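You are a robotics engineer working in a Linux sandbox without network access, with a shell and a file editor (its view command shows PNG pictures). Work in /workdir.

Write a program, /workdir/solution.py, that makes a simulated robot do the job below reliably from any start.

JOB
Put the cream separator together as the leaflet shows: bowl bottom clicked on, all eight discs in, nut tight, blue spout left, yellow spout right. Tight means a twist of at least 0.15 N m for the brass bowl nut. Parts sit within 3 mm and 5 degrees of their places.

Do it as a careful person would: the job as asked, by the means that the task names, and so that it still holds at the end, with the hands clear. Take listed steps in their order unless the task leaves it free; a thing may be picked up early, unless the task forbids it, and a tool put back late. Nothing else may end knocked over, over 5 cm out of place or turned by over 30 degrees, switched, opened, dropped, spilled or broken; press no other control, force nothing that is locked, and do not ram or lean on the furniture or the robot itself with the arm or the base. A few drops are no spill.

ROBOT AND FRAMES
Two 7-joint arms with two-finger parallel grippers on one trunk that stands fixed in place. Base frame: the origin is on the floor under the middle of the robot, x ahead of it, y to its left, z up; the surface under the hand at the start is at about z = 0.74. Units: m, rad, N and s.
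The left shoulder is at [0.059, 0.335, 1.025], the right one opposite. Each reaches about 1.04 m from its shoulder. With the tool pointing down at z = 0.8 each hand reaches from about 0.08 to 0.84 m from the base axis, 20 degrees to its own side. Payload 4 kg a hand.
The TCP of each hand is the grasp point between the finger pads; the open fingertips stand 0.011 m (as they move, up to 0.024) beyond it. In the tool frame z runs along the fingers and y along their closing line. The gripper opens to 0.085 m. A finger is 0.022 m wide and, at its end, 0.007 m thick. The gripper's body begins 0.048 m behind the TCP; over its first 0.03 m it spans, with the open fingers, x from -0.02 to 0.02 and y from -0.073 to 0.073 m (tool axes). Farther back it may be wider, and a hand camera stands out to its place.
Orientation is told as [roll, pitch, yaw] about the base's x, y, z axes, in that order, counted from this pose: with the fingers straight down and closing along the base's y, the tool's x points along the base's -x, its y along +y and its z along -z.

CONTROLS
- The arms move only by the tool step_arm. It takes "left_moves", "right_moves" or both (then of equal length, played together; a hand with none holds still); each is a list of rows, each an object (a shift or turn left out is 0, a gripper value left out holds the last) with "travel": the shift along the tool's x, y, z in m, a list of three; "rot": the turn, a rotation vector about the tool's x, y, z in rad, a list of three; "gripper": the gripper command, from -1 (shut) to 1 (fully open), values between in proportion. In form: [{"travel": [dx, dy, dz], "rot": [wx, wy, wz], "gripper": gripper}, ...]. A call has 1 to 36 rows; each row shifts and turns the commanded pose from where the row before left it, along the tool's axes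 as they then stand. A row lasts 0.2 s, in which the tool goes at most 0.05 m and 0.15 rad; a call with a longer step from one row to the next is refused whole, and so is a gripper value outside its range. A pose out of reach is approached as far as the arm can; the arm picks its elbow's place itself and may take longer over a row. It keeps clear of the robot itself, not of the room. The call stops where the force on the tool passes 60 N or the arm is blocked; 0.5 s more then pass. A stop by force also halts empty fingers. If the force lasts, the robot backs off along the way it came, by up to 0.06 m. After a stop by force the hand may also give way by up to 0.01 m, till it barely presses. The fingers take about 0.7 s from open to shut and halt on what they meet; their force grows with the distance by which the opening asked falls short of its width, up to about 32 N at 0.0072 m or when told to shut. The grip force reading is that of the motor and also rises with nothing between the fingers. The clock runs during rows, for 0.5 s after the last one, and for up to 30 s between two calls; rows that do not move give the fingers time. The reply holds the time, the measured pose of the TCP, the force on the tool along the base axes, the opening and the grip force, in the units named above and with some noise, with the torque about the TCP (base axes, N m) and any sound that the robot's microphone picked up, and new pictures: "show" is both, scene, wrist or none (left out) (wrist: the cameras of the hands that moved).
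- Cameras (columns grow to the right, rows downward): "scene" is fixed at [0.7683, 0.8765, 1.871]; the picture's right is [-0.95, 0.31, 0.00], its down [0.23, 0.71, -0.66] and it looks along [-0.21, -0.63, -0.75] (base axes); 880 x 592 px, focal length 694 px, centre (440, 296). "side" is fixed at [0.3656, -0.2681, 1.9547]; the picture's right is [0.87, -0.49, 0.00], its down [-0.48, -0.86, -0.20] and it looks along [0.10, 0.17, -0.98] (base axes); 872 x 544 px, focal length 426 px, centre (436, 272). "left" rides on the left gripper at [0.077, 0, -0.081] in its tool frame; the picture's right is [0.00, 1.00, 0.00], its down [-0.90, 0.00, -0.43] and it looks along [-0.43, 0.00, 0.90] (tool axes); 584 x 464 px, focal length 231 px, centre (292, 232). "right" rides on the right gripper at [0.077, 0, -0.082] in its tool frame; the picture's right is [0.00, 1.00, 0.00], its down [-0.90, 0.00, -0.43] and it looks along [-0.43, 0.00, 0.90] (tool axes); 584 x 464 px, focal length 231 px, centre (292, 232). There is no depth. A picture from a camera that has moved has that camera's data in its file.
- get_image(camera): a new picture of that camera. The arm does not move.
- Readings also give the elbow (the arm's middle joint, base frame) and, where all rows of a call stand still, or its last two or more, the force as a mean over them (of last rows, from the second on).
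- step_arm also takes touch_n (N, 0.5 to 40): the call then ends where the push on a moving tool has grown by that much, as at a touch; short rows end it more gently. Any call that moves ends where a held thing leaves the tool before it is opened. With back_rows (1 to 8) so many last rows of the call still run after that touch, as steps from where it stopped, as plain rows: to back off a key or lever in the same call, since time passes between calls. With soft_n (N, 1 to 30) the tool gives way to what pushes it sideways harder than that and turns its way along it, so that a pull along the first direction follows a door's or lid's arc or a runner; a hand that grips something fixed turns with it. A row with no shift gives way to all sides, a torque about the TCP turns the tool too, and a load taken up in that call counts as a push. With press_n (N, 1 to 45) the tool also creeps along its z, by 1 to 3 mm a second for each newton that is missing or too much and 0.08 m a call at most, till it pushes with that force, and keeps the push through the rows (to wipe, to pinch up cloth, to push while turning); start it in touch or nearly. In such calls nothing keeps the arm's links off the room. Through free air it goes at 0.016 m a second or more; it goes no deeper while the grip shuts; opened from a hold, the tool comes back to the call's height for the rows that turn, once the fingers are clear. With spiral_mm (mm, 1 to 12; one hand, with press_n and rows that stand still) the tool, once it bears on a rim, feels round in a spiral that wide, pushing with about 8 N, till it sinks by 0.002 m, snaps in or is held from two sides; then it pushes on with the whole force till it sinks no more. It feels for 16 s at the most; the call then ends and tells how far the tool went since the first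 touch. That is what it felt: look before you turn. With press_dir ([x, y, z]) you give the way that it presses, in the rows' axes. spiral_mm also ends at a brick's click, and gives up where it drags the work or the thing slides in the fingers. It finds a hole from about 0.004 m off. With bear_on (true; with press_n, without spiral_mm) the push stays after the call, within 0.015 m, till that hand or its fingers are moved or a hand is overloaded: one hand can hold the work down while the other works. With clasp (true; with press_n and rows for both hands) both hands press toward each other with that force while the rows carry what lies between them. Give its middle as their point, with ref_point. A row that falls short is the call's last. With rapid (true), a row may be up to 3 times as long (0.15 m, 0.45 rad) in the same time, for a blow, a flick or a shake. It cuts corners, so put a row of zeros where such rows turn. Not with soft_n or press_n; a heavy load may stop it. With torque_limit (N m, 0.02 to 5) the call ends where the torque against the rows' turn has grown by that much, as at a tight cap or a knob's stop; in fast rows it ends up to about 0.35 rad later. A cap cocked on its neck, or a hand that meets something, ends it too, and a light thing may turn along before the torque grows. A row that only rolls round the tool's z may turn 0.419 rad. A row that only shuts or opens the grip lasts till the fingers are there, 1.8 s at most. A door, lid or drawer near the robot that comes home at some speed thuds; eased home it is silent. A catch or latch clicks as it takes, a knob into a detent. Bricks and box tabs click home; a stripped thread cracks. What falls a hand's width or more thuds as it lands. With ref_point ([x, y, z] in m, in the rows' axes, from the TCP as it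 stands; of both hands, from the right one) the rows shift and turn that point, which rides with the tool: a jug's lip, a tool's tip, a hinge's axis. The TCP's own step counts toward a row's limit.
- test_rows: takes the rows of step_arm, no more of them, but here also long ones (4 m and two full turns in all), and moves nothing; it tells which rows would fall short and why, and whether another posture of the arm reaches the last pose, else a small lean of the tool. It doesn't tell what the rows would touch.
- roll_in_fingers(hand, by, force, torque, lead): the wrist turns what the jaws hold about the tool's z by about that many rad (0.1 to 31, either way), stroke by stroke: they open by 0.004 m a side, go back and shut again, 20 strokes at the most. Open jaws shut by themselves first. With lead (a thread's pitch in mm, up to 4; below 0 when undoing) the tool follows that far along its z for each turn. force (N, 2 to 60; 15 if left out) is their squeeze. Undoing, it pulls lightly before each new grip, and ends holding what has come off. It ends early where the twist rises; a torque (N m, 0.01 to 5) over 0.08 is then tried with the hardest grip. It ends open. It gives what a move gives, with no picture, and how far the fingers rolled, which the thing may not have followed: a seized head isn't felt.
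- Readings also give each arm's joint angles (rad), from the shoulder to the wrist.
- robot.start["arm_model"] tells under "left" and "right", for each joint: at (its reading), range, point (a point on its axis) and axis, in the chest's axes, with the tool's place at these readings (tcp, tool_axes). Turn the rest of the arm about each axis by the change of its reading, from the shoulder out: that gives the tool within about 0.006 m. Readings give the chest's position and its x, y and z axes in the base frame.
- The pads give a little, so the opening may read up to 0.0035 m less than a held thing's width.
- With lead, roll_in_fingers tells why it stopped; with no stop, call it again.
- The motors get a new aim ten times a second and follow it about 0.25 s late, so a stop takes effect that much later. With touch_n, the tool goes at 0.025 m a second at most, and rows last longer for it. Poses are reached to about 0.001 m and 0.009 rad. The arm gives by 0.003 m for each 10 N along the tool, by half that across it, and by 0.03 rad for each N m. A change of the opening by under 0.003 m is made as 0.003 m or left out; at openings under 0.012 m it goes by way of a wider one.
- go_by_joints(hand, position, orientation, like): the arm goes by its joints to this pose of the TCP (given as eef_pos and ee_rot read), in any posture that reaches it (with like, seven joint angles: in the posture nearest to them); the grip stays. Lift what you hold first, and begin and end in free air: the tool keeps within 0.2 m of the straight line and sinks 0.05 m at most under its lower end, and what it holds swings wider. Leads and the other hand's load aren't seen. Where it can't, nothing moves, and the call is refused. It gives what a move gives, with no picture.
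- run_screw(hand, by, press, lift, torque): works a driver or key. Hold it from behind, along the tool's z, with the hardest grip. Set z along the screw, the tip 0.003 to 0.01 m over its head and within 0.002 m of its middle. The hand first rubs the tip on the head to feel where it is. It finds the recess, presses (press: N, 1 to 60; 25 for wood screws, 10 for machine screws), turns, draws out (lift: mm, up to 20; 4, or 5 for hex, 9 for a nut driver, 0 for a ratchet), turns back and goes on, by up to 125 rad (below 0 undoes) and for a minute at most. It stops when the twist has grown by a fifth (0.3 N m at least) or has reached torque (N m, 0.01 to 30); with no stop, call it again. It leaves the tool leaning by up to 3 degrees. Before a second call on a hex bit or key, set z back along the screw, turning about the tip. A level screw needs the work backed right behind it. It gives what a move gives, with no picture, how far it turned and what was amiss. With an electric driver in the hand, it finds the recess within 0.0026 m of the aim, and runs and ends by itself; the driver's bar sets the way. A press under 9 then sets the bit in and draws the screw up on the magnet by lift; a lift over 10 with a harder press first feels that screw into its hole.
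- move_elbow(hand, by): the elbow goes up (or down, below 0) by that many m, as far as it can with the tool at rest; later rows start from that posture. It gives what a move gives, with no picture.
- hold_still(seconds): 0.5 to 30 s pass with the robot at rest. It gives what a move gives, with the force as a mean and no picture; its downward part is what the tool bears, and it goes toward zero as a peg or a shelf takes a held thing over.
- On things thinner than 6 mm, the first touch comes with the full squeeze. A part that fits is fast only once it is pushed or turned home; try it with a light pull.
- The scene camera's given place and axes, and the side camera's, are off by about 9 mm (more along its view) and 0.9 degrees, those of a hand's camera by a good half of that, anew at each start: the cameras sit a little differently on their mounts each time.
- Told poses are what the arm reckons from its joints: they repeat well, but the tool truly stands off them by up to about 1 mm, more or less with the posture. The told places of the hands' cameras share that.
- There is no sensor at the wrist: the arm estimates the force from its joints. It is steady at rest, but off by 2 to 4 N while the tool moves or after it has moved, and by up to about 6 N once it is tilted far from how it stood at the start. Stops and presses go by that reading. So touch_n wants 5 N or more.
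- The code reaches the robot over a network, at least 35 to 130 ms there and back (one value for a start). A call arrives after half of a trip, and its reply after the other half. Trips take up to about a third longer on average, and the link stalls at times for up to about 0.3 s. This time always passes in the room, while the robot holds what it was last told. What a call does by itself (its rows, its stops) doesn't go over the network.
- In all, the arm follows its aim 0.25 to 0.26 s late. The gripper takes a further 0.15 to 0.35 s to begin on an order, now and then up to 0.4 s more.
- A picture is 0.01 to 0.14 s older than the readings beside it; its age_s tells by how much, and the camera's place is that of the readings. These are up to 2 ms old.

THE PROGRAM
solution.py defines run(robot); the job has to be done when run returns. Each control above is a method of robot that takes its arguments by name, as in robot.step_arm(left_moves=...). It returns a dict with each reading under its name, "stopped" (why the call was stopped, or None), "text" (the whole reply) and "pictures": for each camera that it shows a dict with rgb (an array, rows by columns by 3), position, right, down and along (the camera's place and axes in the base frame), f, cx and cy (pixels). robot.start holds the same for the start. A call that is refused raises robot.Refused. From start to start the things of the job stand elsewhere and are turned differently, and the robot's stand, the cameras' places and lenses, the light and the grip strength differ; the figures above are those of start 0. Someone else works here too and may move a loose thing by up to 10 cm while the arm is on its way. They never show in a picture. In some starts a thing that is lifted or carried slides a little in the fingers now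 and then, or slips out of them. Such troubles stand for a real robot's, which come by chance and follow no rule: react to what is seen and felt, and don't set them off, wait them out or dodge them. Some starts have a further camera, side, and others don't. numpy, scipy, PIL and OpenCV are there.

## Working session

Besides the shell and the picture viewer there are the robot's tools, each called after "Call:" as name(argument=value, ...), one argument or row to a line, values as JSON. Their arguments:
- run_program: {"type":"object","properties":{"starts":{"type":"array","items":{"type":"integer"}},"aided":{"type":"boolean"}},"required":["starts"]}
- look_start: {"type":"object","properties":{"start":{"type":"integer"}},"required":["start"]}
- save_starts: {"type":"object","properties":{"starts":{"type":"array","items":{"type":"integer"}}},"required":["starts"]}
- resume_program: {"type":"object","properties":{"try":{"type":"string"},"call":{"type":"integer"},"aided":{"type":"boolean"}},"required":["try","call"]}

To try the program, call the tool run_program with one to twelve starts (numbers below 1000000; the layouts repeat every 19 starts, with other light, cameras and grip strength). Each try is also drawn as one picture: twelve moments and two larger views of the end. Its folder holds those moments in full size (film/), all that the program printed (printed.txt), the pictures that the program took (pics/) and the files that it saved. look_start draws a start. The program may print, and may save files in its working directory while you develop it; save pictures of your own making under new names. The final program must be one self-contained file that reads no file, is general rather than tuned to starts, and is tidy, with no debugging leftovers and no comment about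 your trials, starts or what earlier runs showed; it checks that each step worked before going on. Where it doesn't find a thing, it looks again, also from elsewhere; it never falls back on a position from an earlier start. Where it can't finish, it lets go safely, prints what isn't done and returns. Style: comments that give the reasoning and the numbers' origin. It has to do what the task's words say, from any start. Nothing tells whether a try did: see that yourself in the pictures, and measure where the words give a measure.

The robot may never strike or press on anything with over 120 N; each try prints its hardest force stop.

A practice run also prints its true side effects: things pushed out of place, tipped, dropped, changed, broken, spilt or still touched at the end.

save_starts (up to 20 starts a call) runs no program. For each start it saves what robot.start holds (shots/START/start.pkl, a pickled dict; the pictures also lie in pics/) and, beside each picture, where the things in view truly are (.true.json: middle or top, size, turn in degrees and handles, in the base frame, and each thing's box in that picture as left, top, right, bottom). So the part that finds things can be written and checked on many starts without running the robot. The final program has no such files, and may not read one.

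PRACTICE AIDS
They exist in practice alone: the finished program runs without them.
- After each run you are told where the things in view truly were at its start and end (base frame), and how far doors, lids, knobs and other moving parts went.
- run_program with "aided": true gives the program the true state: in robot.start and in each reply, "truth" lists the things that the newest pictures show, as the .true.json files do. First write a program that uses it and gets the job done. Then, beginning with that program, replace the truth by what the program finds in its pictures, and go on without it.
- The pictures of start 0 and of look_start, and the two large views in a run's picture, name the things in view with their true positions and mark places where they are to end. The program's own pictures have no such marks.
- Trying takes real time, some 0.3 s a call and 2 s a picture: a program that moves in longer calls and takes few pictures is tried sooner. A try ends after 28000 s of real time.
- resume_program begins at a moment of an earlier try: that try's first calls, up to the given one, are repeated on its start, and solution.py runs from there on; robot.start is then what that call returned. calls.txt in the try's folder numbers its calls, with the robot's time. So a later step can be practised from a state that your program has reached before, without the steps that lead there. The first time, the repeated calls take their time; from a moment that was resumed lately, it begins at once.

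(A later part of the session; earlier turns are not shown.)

```bash
cd /workdir && wc -l src/*.py dev/*.py && cat src/5_arms.py
```

```text
   119 src/1_geometry.py
   245 src/2_shapes.py
   189 src/3_vision.py
   151 src/4_search.py
   182 src/5_arms.py
   290 src/6_plans.py
   401 src/7_job.py
    30 dev/acc.py
    10 dev/col.py
    10 dev/exp.py
    34 dev/geo.py
    52 dev/lib0.py
   100 dev/lib1.py
    13 dev/mont.py
    30 dev/pt.py
    18 dev/rs.py
    42 dev/rv.py
    20 dev/t1.py
    18 dev/t10.py
    20 dev/t11.py
    18 dev/t12.py
     5 dev/t13.py
    16 dev/t14.py
    10 dev/t15.py
    17 dev/t16.py
     8 dev/t17.py
    15 dev/t18.py
     7 dev/t19.py
    18 dev/t2.py
    32 dev/t3.py
    37 dev/t4.py
    29 dev/t5.py
    26 dev/t6.py
    11 dev/t7.py
    16 dev/t8.py
    30 dev/t9.py
    40 dev/vt.py
    82 dev/wrap.py
     7 dev/x_short.py
  2398 total
# ---------------------------------------------------------------------------------------------
# Arms
# ---------------------------------------------------------------------------------------------

DOWN = np.diag([1.0, -1.0, -1.0, 1.0])  # the tool with its fingers down and its camera ahead
TOLD_ZERO = np.diag([-1.0, 1.0, -1.0])  # the tool's axes at roll, pitch and yaw 0
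UPPER_ARM, FOREARM, WRIST_TO_TCP = 0.4208, 0.3143, 0.3095  # from the robot's arm model


def posture(origin, facing, lean=0.0):
    """A tool pose whose camera stands out toward the bearing "facing"; a lean puts it on top."""
    return frame(origin=origin) @ spin(facing) @ pitch(-lean) @ DOWN


def lean_and_facing(pose):
    lean = swing(-UP, axis(pose))
    return lean, heading(turn(-lean) @ pose)


def raised(pose, height):
    return shift(z=height) @ pose


def rows_between(poses):
    return [{"travel": place(step).tolist(), "rot": rotation_vector(step).tolist()}
            for step in inverse(poses[:-1]) @ poses[1:]]


@lru_cache(None)
def hand_skin(opening):
    """Points over the hand up to the wrist, less the room that each needs: fingertips need none."""
    points = [(x, *(corner + share * side)) for half, section in finger_pieces(opening)
              for corner, side in zip(section, np.roll(section, -1, 0) - section)
              for share in np.arange(0, 1, 1 / np.ceil(norm(side) / (7 * MM)))
              for x in np.linspace(-half, half, 4)]
    body = Turned([(0, 0), (47, 0), (47, 290), (0, 290)], shift(z=-362 * MM))
    camera = Block((80, 56, 95), shift(72 * MM, 0, -112 * MM))
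    points = np.vstack([points] + [moved(solid.pose, solid.skin(20 * MM)) for solid in (body, camera)])
    return points, 7 * MM * ramp(points[:, 2], -30 * MM, -72 * MM)


class Hand:
    """One arm with its gripper and camera."""

    def __init__(self, robot, readings, side):
        self.robot, self.readings, self.side = robot, readings, side
        self.sign = 1 if side == "left" else -1
        self.shoulder = np.array([0.06, 0.332 * self.sign, 1.0248])
        self.home = posture((0.33, 0.52 * self.sign, 1.10), 0.0)  # clear of the other arm's work
        self.camera = self.brown = None  # the camera's told place on the tool; its table colour
        self.mount = np.eye(4)  # how the camera truly sits, from its told place
        self.load = self.grip = None  # the thing in the fingers, and how they have it
        self.heard = ""
        self.pose = self.measured if readings else None  # where the tool is aimed

    def reading(self, name):
        return np.array(self.readings[f"{self.side}_{name}"])

    @property
    def measured(self):
        axes = Rotation.from_euler("xyz", self.reading("ee_rot")).as_matrix() @ TOLD_ZERO
        return frame(axes, self.reading("eef_pos"))

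    @property
    def opening(self):
        return float(self.reading("opening"))

    def wrist(self, poses):
        """Where the wrist is, from the shoulder."""
        return place(poses) - WRIST_TO_TCP * axis(poses) - self.shoulder

    def bearing(self, pose):
        return np.arctan2(*self.wrist(pose)[1::-1])

    def strain(self, poses):
        """How awkward each pose is for the arm with its elbow up: 0 at ease, infinite past a limit."""
        wrist = self.wrist(poses)
        stretch, outward = norm(wrist)[..., None], unit(wrist)
        along = (UPPER_ARM ** 2 - FOREARM ** 2 + stretch ** 2) / (2 * stretch)
        upward = unit(UP - outward * outward[..., 2:])
        elbow = along * outward + np.sqrt(np.maximum(UPPER_ARM ** 2 - along ** 2, 0)) * upward
        bend = np.arccos(np.clip((unit(wrist - elbow) * axis(poses)).sum(-1), -1, 1))
        facing = np.arctan2(poses[..., 1, 0] + poses[..., 0, 1], poses[..., 0, 0] - poses[..., 1, 1])
        twist = wrap(facing - np.arctan2(wrist[..., 1], wrist[..., 0]))
        # The joints allow a stretch of 0.243 to 0.735 m, a bend of 2.04 and a twist of 3.05 rad.
        shares = np.array([ramp(stretch[..., 0], 0.66, 0.722), ramp(stretch[..., 0], 0.34, 0.255),
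                           ramp(bend, 1.7, 2.0), ramp(abs(twist), 0.5, 2.7),
                           ramp(norm((wrist + self.shoulder)[..., :2]), 0.36, 0.2)])
        return np.where(shares.max(0) < 1, (shares ** 2).sum(0), np.inf)

    def path(self, goals, step=0.04, start=None):
        """The poses, a row apart, from the start through the goals; the last joint isn't overwound."""
        twist = -self.sign * self.reading("joint angles")[6] if start is None else 0.0
        poses = [self.pose if start is None else start]
        lean, facing = lean_and_facing(poses[0])
        facing = self.bearing(poses[0]) + twist + wrap(facing - self.bearing(poses[0]) - twist)
        for goal in goals:
            new_lean, new_facing = lean_and_facing(goal)
            spun = wrap(new_facing - facing)
            if abs(spun) > 0.3:
                spun = self.bearing(goal) + wrap(new_facing - self.bearing(goal)) - facing
            origin, travel = place(poses[-1]), place(goal) - place(poses[-1])
            count = int(max(norm(travel) / step, (norm(new_lean - lean) + abs(spun)) / 0.14)) + 1
            shares = np.arange(1, count + 1)[:, None] / count
            poses += list(frame(origin=origin + shares * travel) @ turn(lean + shares * (new_lean - lean))
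                          @ spin(facing + shares[:, 0] * spun) @ DOWN)
            lean, facing = new_lean, facing + spun
        return np.array(poses)

    def note(self, reply, aim=None):
        """Take in a reply, and give the reason for its stop.

        The arm hunts round its aim by half a millimetre. So the aim is reckoned from the rows,
        and gives way to the reading only as far as the two differ by more than that.
        """
        self.readings.update(reply)
        self.pose = self.measured
        if aim is not None and not reply["stopped"]:
            gap = place(aim) - place(self.pose)
            self.pose = shift(*gap * 0.75 * ramp(norm(gap), 3 * MM, MM)) @ self.pose
        self.heard += " ".join(line for line in reply["text"].split("\n") if line.startswith("heard"))
        if self.load is not None:
            self.load.pose = self.pose @ inverse(self.grip.pose)
        return reply["stopped"] or ""

    def step(self, rows, **options):
        aim = self.pose
        for row in rows:
            aim = aim @ motion(np.r_[row.get("travel", (0, 0, 0)), row.get("rot", (0, 0, 0))])
        stop = self.note(self.robot.step_arm(**{self.side + "_moves": rows}, **options), aim)
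        if "left the tool" in stop or (stop and not options):
            raise Trouble(stop)
        return stop

    def glide(self, *goals, step=0.04, **options):
        """Go through the goals; with touch_n, tell whether something was met on the way."""
        for _ in range(2):  # after a push, the arm's give makes the first go end short
            rows, poses = [], self.path(goals, step)
            for row, pose in zip(rows_between(poses), poses[1:]):
                # The arm lags, and without a still row it would cut the corner at a goal.
                rows += [row, {}] if any(np.allclose(pose, goal) for goal in goals) else [row]
            for first in range(0, len(rows), 36):
                stop = self.step(rows[first:first + 36], **options)
                if "as was asked" in stop:
                    return True
                if stop:
                    raise Trouble(stop)
            if norm(place(self.pose) - place(goals[-1])) < 5 * MM:
                return False
            goals = goals[-1:]
        raise Trouble(f"the {self.side} arm fell short")

    def hit(self, goal):
        """Go to a near goal, and take out what is left of the way."""
        for _ in range(3):
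            self.glide(goal, step=0.02)
            error = inverse(goal) @ self.pose
            if norm(place(error)) < 0.3 * MM and norm(rotation_vector(error)) < 0.3 * DEG:
                break

    def can_follow(self, goals):
        poses = self.path(goals)
        poses = poses[np.unique(np.linspace(0, len(poses) - 1, 37).round().astype(int))]
        try:
            return "fall short" not in self.robot.test_rows(**{self.side + "_moves": rows_between(poses)})["text"]
        except self.robot.Refused:
            return False

    def set_jaws(self, opening):
        if abs(opening - self.opening) > 2 * MM or not opening:
            self.step([{"gripper": float(np.clip(opening / 0.0425 - 1, -1, 1))}])

    def unfold(self):
        """Go home by the joints, into the posture with the elbow up that strain() reckons with."""
        angles = [-0.61, 0.04, 0.0, 1.65, 0.0, 1.46, 0.61]
        self.note(self.robot.go_by_joints(hand=self.side, position=place(self.home).tolist(),
                                          orientation=[0.0, 0.0, np.pi], like=angles))

    def look(self):
        return View(self.robot.get_image(camera=self.side)["pictures"][self.side], self)
```

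```bash
cd /workdir && cat src/6_plans.py
```

```text
# ---------------------------------------------------------------------------------------------
# Grips and seats
# ---------------------------------------------------------------------------------------------

@dataclass(eq=False)
class Grip:
    pose: np.ndarray  # of the tool, in the part's frame
    width: float  # of what lies between the pads
    gap: float  # the opening for coming and going
    cost: float = 0.0


def grips(width, gap, height, leans, radius=0, depth=0, inset=0, climb=0):
    """The grips on one place of a part, best lean first (mm and degrees).

    The pads close across the axis, or on a wall at the radius. They meet the part at the height,
    and their ends reach past that by the depth. Where a leaning pad's lower corner would hit
    something, the pad touches nearer to that corner by the inset, or higher by up to the climb.
    """
    return [Grip(posture(np.array([0, side, height + climb * np.sin(lean * DEG)]) * MM, 0.0, way * lean * DEG)
                 @ shift(way * inset * (lean > 0) * MM, 0, depth * MM - finger_reach(width * MM)),
                 width * MM, gap * MM, 0.3 * rank + (way < 0) * (lean / 45) ** 2)  # camera best on top
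            for rank, lean in enumerate(leans) for way in ((1, -1) if lean else (1,))
            for side in sorted({radius, -radius})]


def turned_round(choices):
    """The grips all round a part whose turn matters, so that one grip means one turn."""
    return [replace(grip, pose=spin(angle * DEG) @ grip.pose) for grip in choices for angle in range(0, 360, 20)]


GRIPS = {
    BOTTOM: grips(16, 34, 58, (0, 25, 50, 60, 70, 80, 90, 108), depth=9),
    # The ring's seat is so near the tube that an upright finger's linkage would hit the tube.
    RING: grips(5, 12, 1.5, (45, 55, 35), radius=34.5, inset=11),
    DISC: grips(25.6, 40, 22.5, (0, 9, 15), climb=3),
    TOP_DISC: grips(26, 40, 25, (0, 12, 25), climb=5),
    HOOD: grips(34, 48, 80, (0, 12, 25), climb=2),
    NUT: grips(29.4, 43, 1.5, (0, 15, 30), inset=6, climb=5),
    BLUE: turned_round(grips(3, 20, 84, (0, 15, 30), radius=56.5, depth=8)),
    YELLOW: turned_round(grips(3, 20, 24, (0, 15, 30), radius=56.5, depth=8)),
    CHAMBER: grips(3, 20, 32, (0, 15, 30), radius=56.5, depth=8),
    FLOAT: grips(15.6, 30, 12.5, (0, 15, 30), inset=6, climb=5),
    TANK: grips(2, 20, 55, (0, 15, 30), radius=68.5, depth=10),
    PLUG: grips(21.6, 36, 70.5, (0, 15, 30, 45, 60, 85), depth=7),
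}


@dataclass
class Step:
    """A step of the leaflet. Heights are those of the part's foot over the table, in mm."""

    kind: Kind
    host: Kind  # the part whose middle it is aimed at
    seat: float  # where it ends
    stop: float  # where the way down in the fingers ends
    facing: float = 0.0  # degrees from ahead to the left, for a spout


STEPS = [
    Step(BOTTOM, BASE, 67, 68),  # it rests on its catch till it is pressed
    Step(RING, BOTTOM, 75, 77.5),  # the outer finger meets the bowl's rim
    # The discs stack 6 mm apart. Under 86 mm the tube's end would meet the palm.
    *[Step(DISC, BOTTOM, 77 + 6 * number, max(77 + 6 * number, 86)) for number in range(8)],
    Step(TOP_DISC, BOTTOM, 125, 125),
    Step(HOOD, BOTTOM, 80.5, 80.5),
    Step(NUT, BOTTOM, 169, 176.5),  # it rests on the start of the thread
    Step(BLUE, NUT, 60, 60, facing=90),
    Step(YELLOW, BLUE, 146, 146, facing=-90),
    Step(CHAMBER, YELLOW, 172, 172),
    Step(FLOAT, CHAMBER, 184.5, 184.5),
    Step(TANK, CHAMBER, 206, 206),
    Step(PLUG, TANK, 215, 215),
]


# ---------------------------------------------------------------------------------------------
# Planning
# ---------------------------------------------------------------------------------------------

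FAR = 20 * MM  # room beyond this makes no difference
LIFT = 35 * MM  # of the straight way up from a grip


def room_among(things, points, needs=0.0):
    """The least room that the points have from the things, beyond what each needs."""
    needs = np.broadcast_to(needs, points.shape[:-1]).ravel()
    points, least = points.reshape(-1, 3), FAR
    points, needs = points[points[:, 2] < TABLE + 0.33], needs[points[:, 2] < TABLE + 0.33]
    for thing in things:
        near = ((points - thing.middle) ** 2).sum(1) < (thing.kind.bound + 1.5 * FAR) ** 2
        if near.any():
            least = min(least, (thing.distance(points[near]) - needs[near]).min())
    return least


class Scene:
    """What is known of the table and the things on it, and the ways between them."""

    def __init__(self, table, things):
        self.table, self.things = table, things
        self.refused = []  # (hand, tool pose) where an arm was blocked or fell short

    def but(self, thing):
        return [other for other in self.things if other is not thing]

    def fitted(self):
        return [thing for thing in self.things if thing.fitted]

    def top(self):
        """The height of the separator as far as it is built."""
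        return max(thing.skin[:, 2].max() for thing in self.fitted())

    def seat(self, step, height):
        host = next(thing for thing in self.fitted() if thing.kind is step.host)
        return shift(*place(host.pose)[:2], TABLE + height * MM) @ spin(step.facing * DEG)

    def room(self, tools, opening, load=None, grip=None):
        """The least room of the hand and its load at the tool poses, from the things and the wall."""
        points, needs = hand_skin(round(opening, 3))
        if grip is not None:
            carried = moved(inverse(grip.pose), load.kind.skin[::1 + len(load.kind.skin) // 500])
            points, needs = np.vstack([points, carried]), np.r_[needs, np.zeros(len(carried))]
        points = moved(tools, points)
        wall = self.table[:, 0].max() + FAR - points[..., 0].max()  # one may stand behind the table
        return min(wall, room_among(self.but(load), points, needs))

    def strain(self, hand, tools):
        """The arm's strain, and more near the poses that it has refused."""
        strain = hand.strain(tools)
        for other, pose in self.refused:
            if other is hand:
                unlike = norm((tools - pose)[..., :3, :3].reshape(*strain.shape, 9)) \
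                    + norm(place(tools) - place(pose)) / 0.25
                strain = strain + 4 * ramp(unlike, 0.9, 0.0)
        return strain

    def route(self, hand, start, goal, opening, load=None, grip=None):
        """The corners of the lowest way with good room: up, across and down. None if there is none."""
        heights = np.array([0, 20, 45, 75, 110, 150, 200, 260]) * MM

        def climbs(pose):
            """The heights over the pose that the hand gets to, and the room that it has there."""
            steps = np.arange(0, heights[-1] + MM, 15 * MM)
            free = [self.room(raised(pose, step), opening, load, grip) for step in steps]
            least = min(free[0], 4 * MM) - MM
            return [height for height in heights if np.isfinite(hand.strain(raised(pose, height)))
                    and min(free[:int(height / (15 * MM)) + 1]) > max(least, 0) or not height]

        ways = [[raised(start, up), raised(goal, over)]
                for up, over in sorted(product(climbs(start), climbs(goal)), key=sum)]
        # An arm that is stretched far gains height by drawing in; one near its shoulder goes round it.
        ways += [[first, frame(last[:3, :3], middle), last] for first, last in ways
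                 for middle in [hand.shoulder + WRIST_TO_TCP * axis(last)
                                + 0.5 * unit(hand.wrist(first) + hand.wrist(last))]]
        rooms = []
        for way in ways:
            poses = hand.path(way[1:], 0.025, start=way[0])
            if np.isfinite(hand.strain(poses[1:])).all():
                rooms.append((self.room(poses, opening, load, grip), -len(rooms), way))
                if rooms[-1][0] > 14 * MM:
                    break
        if not rooms or max(rooms)[0] < 3 * MM:
            return None
        corners = [start, *max(rooms)[2], goal]
        return [pose for before, pose in zip(corners, corners[1:]) if not np.allclose(before, pose)] or [goal]

    def viewpoints(self, hand, thing, like, distance):
        """Poses from which the camera has the thing clear of the fingers, nearest to "like" first."""
        sight = np.array([-np.sin(18 * DEG), 0, np.cos(18 * DEG)])  # the fingertips begin at 35 degrees
        facings, leans, extras = lattice(np.arange(12) * 30 * DEG, np.array([-15, 0, 15, 30]) * DEG, [0, 0.06, 0.12]).T
        turned = posture(thing.middle, facings + lean_and_facing(like)[1], leans)
        tools = np.vstack([turned, [frame(like[:3, :3], thing.middle)]])
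        extras = np.r_[extras, 0]
        tools = tools @ frame(origin=-place(hand.camera) - np.outer(distance + extras, sight))
        costs = self.strain(hand, tools) + 10 * extras + norm((tools - like)[:, :3, :3].reshape(-1, 9))
        top = thing.skin[thing.skin[:, 2] >= thing.middle[2]][::5]
        for index in np.argsort(costs)[:np.isfinite(costs).sum()]:
            if self.room(tools[index], hand.opening) > 12 * MM:
                eye = place(tools[index] @ hand.camera)
                hidden = np.any([other.hides(top, eye) for other in self.but(thing) if not thing.fitted], 0)
                if np.mean(hidden) < 0.25:
                    yield tools[index]

    def free_spots(self, thing, count):
        """Roomy places on the table, apart from each other, that both arms may get to."""
        spots = lattice(np.arange(0.3, 0.75, 0.02), np.arange(-0.4, 0.41, 0.02), [TABLE])
        radius = norm(thing.kind.skin[:, :2]).max() if not thing.lies else thing.kind.bound
        outlines = [other.footprint() for other in self.but(thing)]
        rooms = np.array([min(inside(self.table, spot), *(-inside(outline, spot) for outline in outlines))
                          for spot in spots]) - radius
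        merits = np.where(rooms > 10 * MM, np.minimum(rooms, 0.05) - 0.08 * norm(spots - (0.45, 0, TABLE)), -np.inf)
        chosen = []
        while len(chosen) < count and np.isfinite(merits.max()):
            chosen.append(spots[merits.argmax()])
            merits[norm(spots - chosen[-1]) < 0.08] = -np.inf
        return chosen


@dataclass
class Leg:
    """One pick and place: the tool's poses at both ends, and how far it rises over the second."""

    cost: float
    hand: Hand
    grip: Grip
    start: np.ndarray
    end: np.ndarray
    hover: float
    final: bool  # whether it ends in the seat rather than on the table


class Planner:
    """Weighs the ways to get one thing into its seat."""

    def __init__(self, scene, thing, step):
        self.scene, self.thing, self.step = scene, thing, step
        self.seat = scene.seat(step, step.stop)
        self.hover = scene.top() + 12 * MM - place(self.seat)[2]
        self.known = {}

    def best_turn(self, hand, grip, pose):
        """The cost and tool pose of the best turn of the grip about the thing at this pose."""
        key = hand, grip, pose.tobytes()
            self.known[key] = min(self.turns(hand, grip, pose), key=lambda pair: pair[0])

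    def turns(self, hand, grip, pose):
        yield np.inf, None
        there, seated = Thing(self.thing.kind, pose), pose is self.seat
        if seated and there.kind is NUT and tilt(grip.pose @ DOWN) > 10 * DEG:
            return  # the wrist has to turn it about its axis
        angles = np.arange(0, 360, 360 if there.kind.span else 15) * DEG
        tools = pose @ spin(angles) @ grip.pose
        strains = self.scene.strain(hand, tools) / 2 \
            + self.scene.strain(hand, raised(tools, self.hover if seated else LIFT)) / 2
        points, needs = hand_skin(round(grip.gap, 3))
        best = np.inf
        for index in np.argsort(strains):
            if strains[index] >= best:
                break
            own = moved(tools[index], points)
            if (own[:, 2] - needs).min() < TABLE + 0.5 * MM or room_among([there], own, needs) <= 0:
                continue
            heights = np.array([4, 20, 50] if seated else [0, 15, 35]) * MM
            opening = grip.width + 4 * MM if seated else grip.gap
            room = self.scene.room(raised(tools[index], heights), opening, self.thing)
            if room > 0.7 * MM:
                cost = strains[index] + (1 if seated else 3) * ramp(room, 12 * MM, 0) ** 2
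                best = min(best, cost)
                yield cost, tools[index]

    def legs(self, choices, start, goal):
        """The legs from one pose of the thing to another, cheapest first. No start: it is held."""
        found = []
        for hand, grip in choices:
            cost, first = (0.0, hand.pose) if start is None else self.best_turn(hand, grip, start)
            if np.isfinite(cost):
                more, last = self.best_turn(hand, grip, goal)
                if np.isfinite(more):
                    final = goal is self.seat
                    found.append(Leg(cost + more + grip.cost, hand, grip, first, last,
                                     self.hover if final else LIFT, final))
        return sorted(found, key=lambda leg: leg.cost)

    def stops(self):
        """Poses on the table where the thing may wait for another grip."""
        kind = self.thing.kind
        rests = [rest for rest in kind.rests() if tilt(rest) < DEG or (self.thing.lies and Thing(kind, rest).lies)]
        return [shift(*spot[:2]) @ spin(angle * DEG) @ rest
                for spot in self.scene.free_spots(self.thing, 3 if kind.span else 6) for rest in rests
                for angle in range(0, 360, 120 if kind.span else 45 if tilt(rest) > DEG else 360)]

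    def options(self, hands, holder=None):
        """The next legs that lead to the seat, the best first."""
        every = list(product(hands, GRIPS[self.thing.kind]))
        choices, start = (every, self.thing.pose) if holder is None else ([(holder, holder.grip)], None)
        direct = self.legs(choices, start, self.seat)
        easy = [leg for leg in direct if leg.cost < 3.5]
        yield from easy[:6]
        others = direct[len(easy):][:4]
        onward = [choice for choice in every if np.isfinite(self.best_turn(*choice, self.seat)[0])]
        for stop in self.stops():
            for leg in self.legs(choices, start, stop)[:2]:
                for second in self.legs(onward, stop, self.seat)[:1]:
                    others.append(replace(leg, cost=leg.cost + second.cost + 1))
        yield from sorted(others, key=lambda leg: leg.cost)[:12]
```

```bash
cd /workdir && cat src/7_job.py
```

```text
# ---------------------------------------------------------------------------------------------
# The job
# ---------------------------------------------------------------------------------------------

# Where the left hand first looks from (x, y, z, facing and lean in degrees); the right one
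# mirrors it. All are higher than the leaflet, the highest thing. The last two face sideways,
# which tells a shifted camera from shifted things.
SURVEY = [(0.40, 0.52, 1.05, 20, 10), (0.36, 0.28, 1.04, 0, 10), (0.55, 0.44, 1.05, 15, 25), (0.56, 0.18, 1.05, -15, 25),
          (0.50, -0.02, 1.05, -30, 20), (0.48, 0.0, 1.04, -130, 5), (0.48, 0.02, 1.04, 70, 5)]
SURE = 0.42  # the least fit of a thing that counts as seen
NUT_TWIST = 0.4  # N m: well over the 0.15 asked for, and the fingers still hold it
THREAD = 1.5  # mm, the pitch of the nut


class Job:
    def __init__(self, robot):
        self.robot, readings = robot, dict(robot.start)
        self.hands = [Hand(robot, readings, side) for side in ("left", "right")]
        self.scene = None
        self.missing = []  # things that aren't where they were believed to be
        self.to_do = list(STEPS)
        self.placed = None  # a thing let go in its seat, and not yet checked

    # ----- Getting about -----

    def make_way(self, hand):
        """Send the other hand home."""
        for other in self.hands:
            if other is not hand and norm(place(other.pose) - place(other.home)) > 20 * MM:
                self.travel(other, other.home)

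    def can_follow(self, hand, goals):
        self.make_way(hand)  # the robot counts the other arm as in the way
        return hand.can_follow(goals)

    def go(self, hand, goal):
        """Take the hand to a pose by a way that is clear."""
        self.make_way(hand)
        self.travel(hand, goal)

    def travel(self, hand, goal):
        way = self.scene.route(hand, hand.pose, goal, hand.opening, hand.load, hand.grip)
        try:
            if way is None:
                raise Trouble(f"no clear way for the {hand.side} hand")
            hand.glide(*way, step=0.03 if hand.load else 0.045)
        except Trouble as trouble:
            if "left the tool" not in str(trouble):
                self.scene.refused.append((hand, goal))
            raise

    def look_at(self, hand, thing, like, distance=0.14):
        for tool in islice(self.scene.viewpoints(hand, thing, like, distance + 1.2 * thing.kind.bound), 6):
            way = self.scene.route(hand, hand.pose, tool, hand.opening)
            if way and self.can_follow(hand, way):
                self.go(hand, tool)
                return hand.look()
        raise Trouble(f"the {hand.side} hand can't get a view of the {thing.kind.name}")

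    def look_round(self, hand, thing, like):
        """Views of the thing, more of them each time: the first like that pose, then from the sides."""
        views = [self.look_at(hand, thing, like)]
        yield views
        for angle in (70, -70):
            views.append(self.look_at(hand, thing, posture((0, 0, 0), lean_and_facing(like)[1] + angle * DEG)))
            yield views

    # ----- Finding things -----

    def survey(self):
        """Take pictures of the whole table."""
        for hand in self.hands:
            hand.unfold()
        views = []
        for hand in self.hands:
            for x, y, z, facing, lean in SURVEY:
                hand.glide(posture((x, hand.sign * y, z), hand.sign * facing * DEG, lean * DEG))
                views.append(hand.look())
            hand.glide(raised(hand.pose, 0.04), hand.home)
        return views

    def take_stock(self, views):
        """Find the table, the things on it, and how the hand cameras truly sit."""
        table = Colours(views).table()
        for hand in self.hands:
            own = [view for view in views if view.hand is hand]
            own.sort(key=lambda view: -np.sum(view.paints["green"][view.free], dtype=float))
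            base = next((found for view in own for found in find([BASE], [view], [], table)), None)
            if base is None:
                raise Trouble(f"the {hand.side} camera doesn't show the base")
            adjust([base], own, [0.02, 0.02, 0, 0, 0, 0], reaches=(28, 10, 4, 2), hand=hand)
            for view in own:
                view.mask_fingers()
        table = Colours(views).table()
        wanted = [BASE, LEAFLET, STAND, REST] + [step.kind for step in STEPS]
        things = find(wanted, views, [], table)
        for hand in self.hands:
            marks = [replace(thing) for thing in things if not thing.lies and thing.kind not in (RING, LEAFLET)]
            adjust(marks, [view for view in views if view.hand is hand], [3 * MM, 3 * MM, 0, 0, 0, 0],
                   marks, (4, 2, 1.5, 1.5), hand=hand)
        things += find(wanted, views, things, table)  # the truer mounts may bring out more
        self.scene = Scene(table, things)
        for thing in things:
            thing.fitted = thing.kind is BASE
            settle(thing, best_views(thing, views, 8), things)
        if BASE in wanted:
            raise Trouble("the base isn't to be seen")
        self.missing = [Thing(kind, self.scene.seat(STEPS[0], 0)) for kind in wanted if kind in GRIPS]

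    def search(self):
        """Look for what is missing: first where it was, then all over the table."""
        middle, views = self.scene.table.mean(0), []
        spots = [np.r_[middle + (corner - middle) * share, TABLE]
                 for corner in self.scene.table for share in (0.25, 0.6)]
        last = place(self.missing[0].pose) * (1, 1, 0) + TABLE * UP
        spots = [last, last] + sorted(spots, key=lambda spot: norm(spot - last))
        for number, spot in enumerate(spots):
            hand = min(self.hands, key=lambda hand: norm(spot - hand.shoulder))
            hand.set_jaws(0.085 if hand.pose[2, 3] > self.scene.top() + 0.03 else hand.opening)
            like = posture(spot, np.arctan2(*(spot - hand.shoulder)[1::-1]) + (-1) ** number * 70 * DEG, 15 * DEG)
            try:
                views.append(self.look_at(hand, Thing(NUT, frame(origin=spot)), like, 0.3))
            except Trouble:
                continue
            if len(views) < 2:
                continue
            for thing in find([thing.kind for thing in self.missing], views, self.scene.things, self.scene.table):
                settle(thing, best_views(thing, views), self.scene.things)
                self.scene.things.append(thing)
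                self.missing.remove(next(other for other in self.missing if other.kind is thing.kind))
            if not self.missing:
                return
        raise Trouble("not found: " + ", ".join(thing.kind.name for thing in self.missing))

    def lose(self, thing):
        self.scene.things.remove(thing)
        self.missing.append(thing)

    def inspect(self, hand, thing, like):
        """Look at the thing from near by and correct its pose; its neighbours must be in place too."""
        views, others, believed = [], self.scene.but(thing), thing.pose
        for views in self.look_round(hand, thing, like):
            if len(views) > thing.propped:  # one view doesn't tell a propped thing's height and tilt
                thing.pose = believed
                match(thing, views, others, slides(thing, 9 * MM, 1.5 * MM), soft=True)
                if settle(thing, views, others) > SURE:
                    break
        else:
            self.lose(thing)
        for other in others:
            if other.kind in GRIPS and not other.fitted and norm(other.middle - thing.middle) < 0.2:
                rest, view = self.scene.but(other), views[0]
                pixels = view.project(other.skin)[0]
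                if view.read(view.free, pixels).all() and len(view.lines(other, rest)[0]) > 3 * FEW \
                        and match(replace(other), [view], rest, slides(other, 4 * MM, MM)) < 0.3:
                    self.lose(other)
        if self.missing:
            raise Trouble("not where it was: " + ", ".join(thing.kind.name for thing in self.missing))

    def find_in_fingers(self, hand, view):
        """Correct the grip by the picture. A part may slide along the pads and turn between them."""
        load, others = hand.load, self.scene.but(hand.load)
        load.pose = view.tool @ inverse(hand.grip.pose)
        pads = view.tool @ shift(z=finger_reach(hand.opening) - 5 * MM)
        slips = lattice(spread(6 * MM, 2 * MM), [0], spread(9 * MM, 3 * MM), [0], spread(24 * DEG, 3 * DEG), [0])
        fits = []
        for start in (np.eye(4)[None], pads @ motion(slips) @ inverse(pads)):
            trial = replace(load)
            match(trial, [view], others, start, soft=True)
            adjust([trial], [view], [2 * MM, 0.7 * MM, MM, 2 * DEG, 3 * DEG, DEG], others, (5, 3, 2, 1.5, 1.5), pads)
            fits.append((match(trial, [view], others) + (0 if fits else 0.03), trial.pose))
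        fit, load.pose = max(fits, key=lambda pair: pair[0])
        hand.grip = replace(hand.grip, pose=inverse(load.pose) @ view.tool)
        if fit < 0.33:
            raise Trouble(f"the {load.kind.name} isn't seen in the fingers")

    def find_host(self, view, step):
        """Correct the separator's place as this arm, standing so, sees it."""
        host = next(thing for thing in self.scene.fitted() if thing.kind is step.host)
        if unit(view.eye - host.middle)[2] < 0.7 or not view.read(view.free, view.project(host.skin)[0]).mean() > 0.3:
            return  # a flat or partial view tells less than is known
        seen = replace(host)
        adjust([seen], [view], [1.5 * MM, 1.5 * MM, 0, 0, 0, 0], self.scene.but(host), (4, 2, 1.5, 1.5))
        if match(seen, [view], self.scene.but(host)) > 0.3:
            change = seen.pose @ inverse(host.pose)
            for thing in self.scene.fitted():
                thing.pose = change @ thing.pose

    # ----- Handling -----

    def choose(self, thing, step, holder=None):
        """The best leg whose way is clear and within the arm's reach."""
        for leg in Planner(self.scene, thing, step).options(self.hands, holder):
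            hand, grip = leg.hand, replace(leg.grip, pose=inverse(thing.pose) @ leg.start)
            lifted = leg.start if holder else raised(leg.start, LIFT)
            way = self.scene.route(hand, lifted, raised(leg.end, leg.hover), grip.width, thing, grip)
            lead = [] if holder else [raised(leg.start, 3 * LIFT), leg.start, lifted]
            if way and self.can_follow(hand, lead + way + [leg.end]):
                return leg
        raise Trouble(f"no way found to bring the {thing.kind.name} to its place")

    def take(self, thing, step):
        leg, planned = self.choose(thing, step), thing.pose
        hand = leg.hand
        self.inspect(hand, thing, leg.start)
        if norm(thing.skin - moved(planned, thing.kind.skin)).max() > 4 * MM:
            return None  # the plan doesn't hold for where it truly is
        tool = thing.pose @ inverse(planned) @ leg.start
        hand.set_jaws(leg.grip.gap)
        self.go(hand, raised(tool, LIFT))
        hand.hit(raised(tool, LIFT))
        if hand.glide(raised(tool, 3 * MM), step=0.01, touch_n=15):
            raise Trouble(f"the fingers met something on the way to the {thing.kind.name}")
        hand.hit(tool)
        hand.set_jaws(0)
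        if not max(leg.grip.width - 3.5 * MM, 0.5 * MM) < hand.opening < leg.grip.width + 4 * MM:
            hand.set_jaws(leg.grip.gap)
            raise Trouble(f"the fingers didn't shut on the {thing.kind.name}")
        hand.load, hand.grip = thing, replace(leg.grip, pose=inverse(thing.pose) @ hand.pose)
        thing.propped = False
        hand.glide(raised(hand.pose, LIFT), step=0.012)
        self.find_in_fingers(hand, hand.look())
        return hand

    def let_go(self, hand, rise=LIFT):
        gap, hand.load, hand.grip = hand.grip.gap, None, None
        hand.set_jaws(gap)
        hand.glide(raised(hand.pose, 8 * MM), raised(hand.pose, rise), step=0.012)

    def lower(self, hand, height):
        """Lower the load till its foot is at the height; tell whether it met something first."""
        # 2 mm a row keeps the push under 10 N more, though a stop comes a quarter second late.
        for left, row in ((10 * MM, 4 * MM), (0, 2 * MM)):
            way = place(hand.load.pose)[2] - height - left
            if way > 0 and hand.glide(raised(hand.pose, -way), step=row, touch_n=7):
                return True
        return False

    def feel_in(self, hand, force=8):
        """Push down lightly and feel round till the load finds its way in."""
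        down = hand.pose[:3, :3].T @ -UP
        hand.step([{}] * 2, press_n=force, spiral_mm=5, press_dir=down.tolist())

    def bring(self, hand, step):
        """Carry the load to its seat, or to a stop on the table; tell whether it is the seat."""
        load = hand.load
        leg = self.choose(load, step, hand)
        goal = leg.end @ inverse(hand.grip.pose)
        if not leg.final:
            self.go(hand, raised(leg.end, LIFT))
            self.find_in_fingers(hand, hand.look())
            hand.hit(raised(goal @ hand.grip.pose, LIFT / 2))
            self.lower(hand, place(goal)[2] - 3 * MM)
            self.let_go(hand)
            load.pose = goal
            return False

        # A little to the side, the camera sees the load and its seat in one picture.
        hover = raised(leg.end, leg.hover)
        away = unit((place(goal) - place(hover @ hand.camera)) * (1, 1, 0))
        for share in (1, 0.5, 0):
            aside = shift(*away * share * (norm(load.kind.skin[:, :2]).max() + 15 * MM)) @ hover
            if hand.strain(aside) < 2 and self.scene.room(aside, hand.opening, load, hand.grip) > 5 * MM:
                break
        self.go(hand, aside)
        view = hand.look()
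        self.find_in_fingers(hand, view)
        self.find_host(view, step)
        goal = frame(goal[:3, :3], place(self.scene.seat(step, step.stop)))
        hover = raised(goal @ hand.grip.pose, leg.hover)
        if norm(rotation_vector(inverse(view.tool) @ hover)) > 6 * DEG:
            raise Trouble(f"the {load.kind.name} has turned in the fingers")
        hand.hit(hover)

        height = place(goal)[2]
        beyond = 0 if step.kind is DISC and step.stop > step.seat else 3 * MM
        near, last = height + (1.3 if step.kind is RING else 2.5) * MM, np.inf
        for _ in range(6):
            if not self.lower(hand, height - beyond) or place(load.pose)[2] < near:
                return True
            if place(load.pose)[2] > last - 2 * MM:  # one touch may be the force reading's noise
                self.feel_in(hand)
                if place(load.pose)[2] < near:
                    return True
            last = place(load.pose)[2]
        raise Trouble(f"the {load.kind.name} stays {(place(load.pose)[2] - height) / MM:.0f} mm too high")

    def click(self, hand, thing):
        """Press the bowl bottom's tube with shut fingertips till its catch is heard to take."""
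        if "snap" in hand.heard:
            return
        end = moved(thing.pose, UP[None] * BOTTOM.height)[0] + finger_reach(0) * UP
        tools = posture(end, np.arange(12) * 30 * DEG)
        hand, tool = min(product(self.hands, tools), key=lambda pair: self.scene.strain(pair[0], raised(pair[1], 0.02)))
        view = self.look_at(hand, thing, tool)
        self.find_host(view, STEPS[1])
        tool = frame(tool[:3, :3], np.r_[place(thing.pose)[:2], end[2]])
        hand.set_jaws(0)
        self.go(hand, raised(tool, 0.02))
        hand.hit(raised(tool, 0.01))
        hand.heard = ""
        hand.glide(raised(tool, -4 * MM), step=2 * MM, touch_n=7)
        for force in (20, 30, 38, 45):
            if "snap" not in hand.heard:
                hand.step([{}] * 6, press_n=force)
        hand.glide(raised(hand.pose, LIFT), step=0.012)
        if "snap" not in hand.heard:
            raise Trouble("the bowl bottom didn't click")

    def tighten(self, hand, step):
        """Run the nut down its thread till the wrist feels the twist."""
        middle, gap = place(hand.load.pose)[:2], hand.grip.gap
        hand.load = hand.grip = None
        for _ in range(6):
            stop = hand.note(self.robot.roll_in_fingers(hand=hand.side, by=4 * np.pi, force=15,
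                                                        torque=NUT_TWIST, lead=THREAD))
            if stop:
                break
            # The fingertips may sink by two turns' lead in a call, and must stay clear of the hood.
            height = TABLE + (step.seat + 2 + 2 * THREAD) * MM + finger_reach(2 * 14.7 * MM)
            hand.hit(posture((*middle, height), lean_and_facing(hand.pose)[1]))
        hand.glide(raised(hand.pose, LIFT), step=0.012)
        if "torque asked for" not in stop:
            raise Trouble(f"the nut didn't get tight: {stop}")

    def check(self, hand, thing, step):
        """Look whether the thing sits in its seat."""
        others = self.scene.but(thing)
        for views in self.look_round(hand, thing, hand.pose):
            seen = replace(thing)
            match(seen, views, others, shift(z=np.arange(-2, 12) * MM))
            adjust([seen], views, [MM, MM, 3 * MM, 4 * DEG, 4 * DEG, 5 * DEG * thing.aimed], others)
            fit = fit_of(seen, views, others)
            self.report(thing, seen, fit, views)
            if len(views) > 1:
                break

    def attempt(self, step):
        """Go on with the step from how things stand; tell whether it is done."""
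        if self.placed is None:
            hand = next((hand for hand in self.hands if hand.load), None)
            if hand is None:
                if self.missing:
                    self.search()
                loose = [thing for thing in self.scene.things if thing.kind is step.kind and not thing.fitted]
                hand = self.take(min(loose, key=lambda thing: norm(thing.middle - place(self.scene.seat(step, 0)))), step)
                if hand is None:
                    return False
            thing, hand.heard = hand.load, ""
            if not self.bring(hand, step):
                return False
            if step.kind is NUT:
                self.tighten(hand, step)
            else:
                self.let_go(hand)
            thing.pose, thing.fitted, self.placed = self.scene.seat(step, step.seat), True, thing
        thing = self.placed
        hand = min(self.hands, key=lambda hand: norm(place(hand.pose) - thing.middle))
        if step.kind is BOTTOM:
            self.click(hand, thing)
            hand = min(self.hands, key=lambda hand: norm(place(hand.pose) - thing.middle))
        self.check(hand, thing, step)
        self.placed = None
        return True

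    def recover(self, step):
        """After trouble: see what the fingers still hold, and get them into free air."""
        for hand in self.hands:
            if hand.load:
                hand.note(self.robot.hold_still(seconds=0.5))
                if hand.opening < max(hand.grip.width - 4 * MM, 0.5 * MM):
                    self.lose(hand.load)
                    hand.load = hand.grip = None
            if hand.pose[2, 3] < TABLE + 0.1:
                hand.glide(raised(hand.pose, LIFT))

    def assemble(self):
        self.take_stock(self.survey())
        while self.to_do:
            step = self.to_do[0]
            for _ in range(8):
                try:
                    if self.attempt(step):
                        break
                except Trouble as trouble:
                    print(f"{step.kind.name}: {trouble}")
                    self.recover(step)
            else:
                raise Trouble(f"the {step.kind.name} wouldn't go in")
            self.to_do.pop(0)
        for hand in self.hands:
            self.travel(hand, hand.home)


def run(robot):
    job = Job(robot)
    try:
        job.assemble()
        print("The separator is put together.")
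    except Trouble as trouble:
        print(f"Gave up: {trouble}. Not done: " + ", ".join(step.kind.name for step in job.to_do))
```

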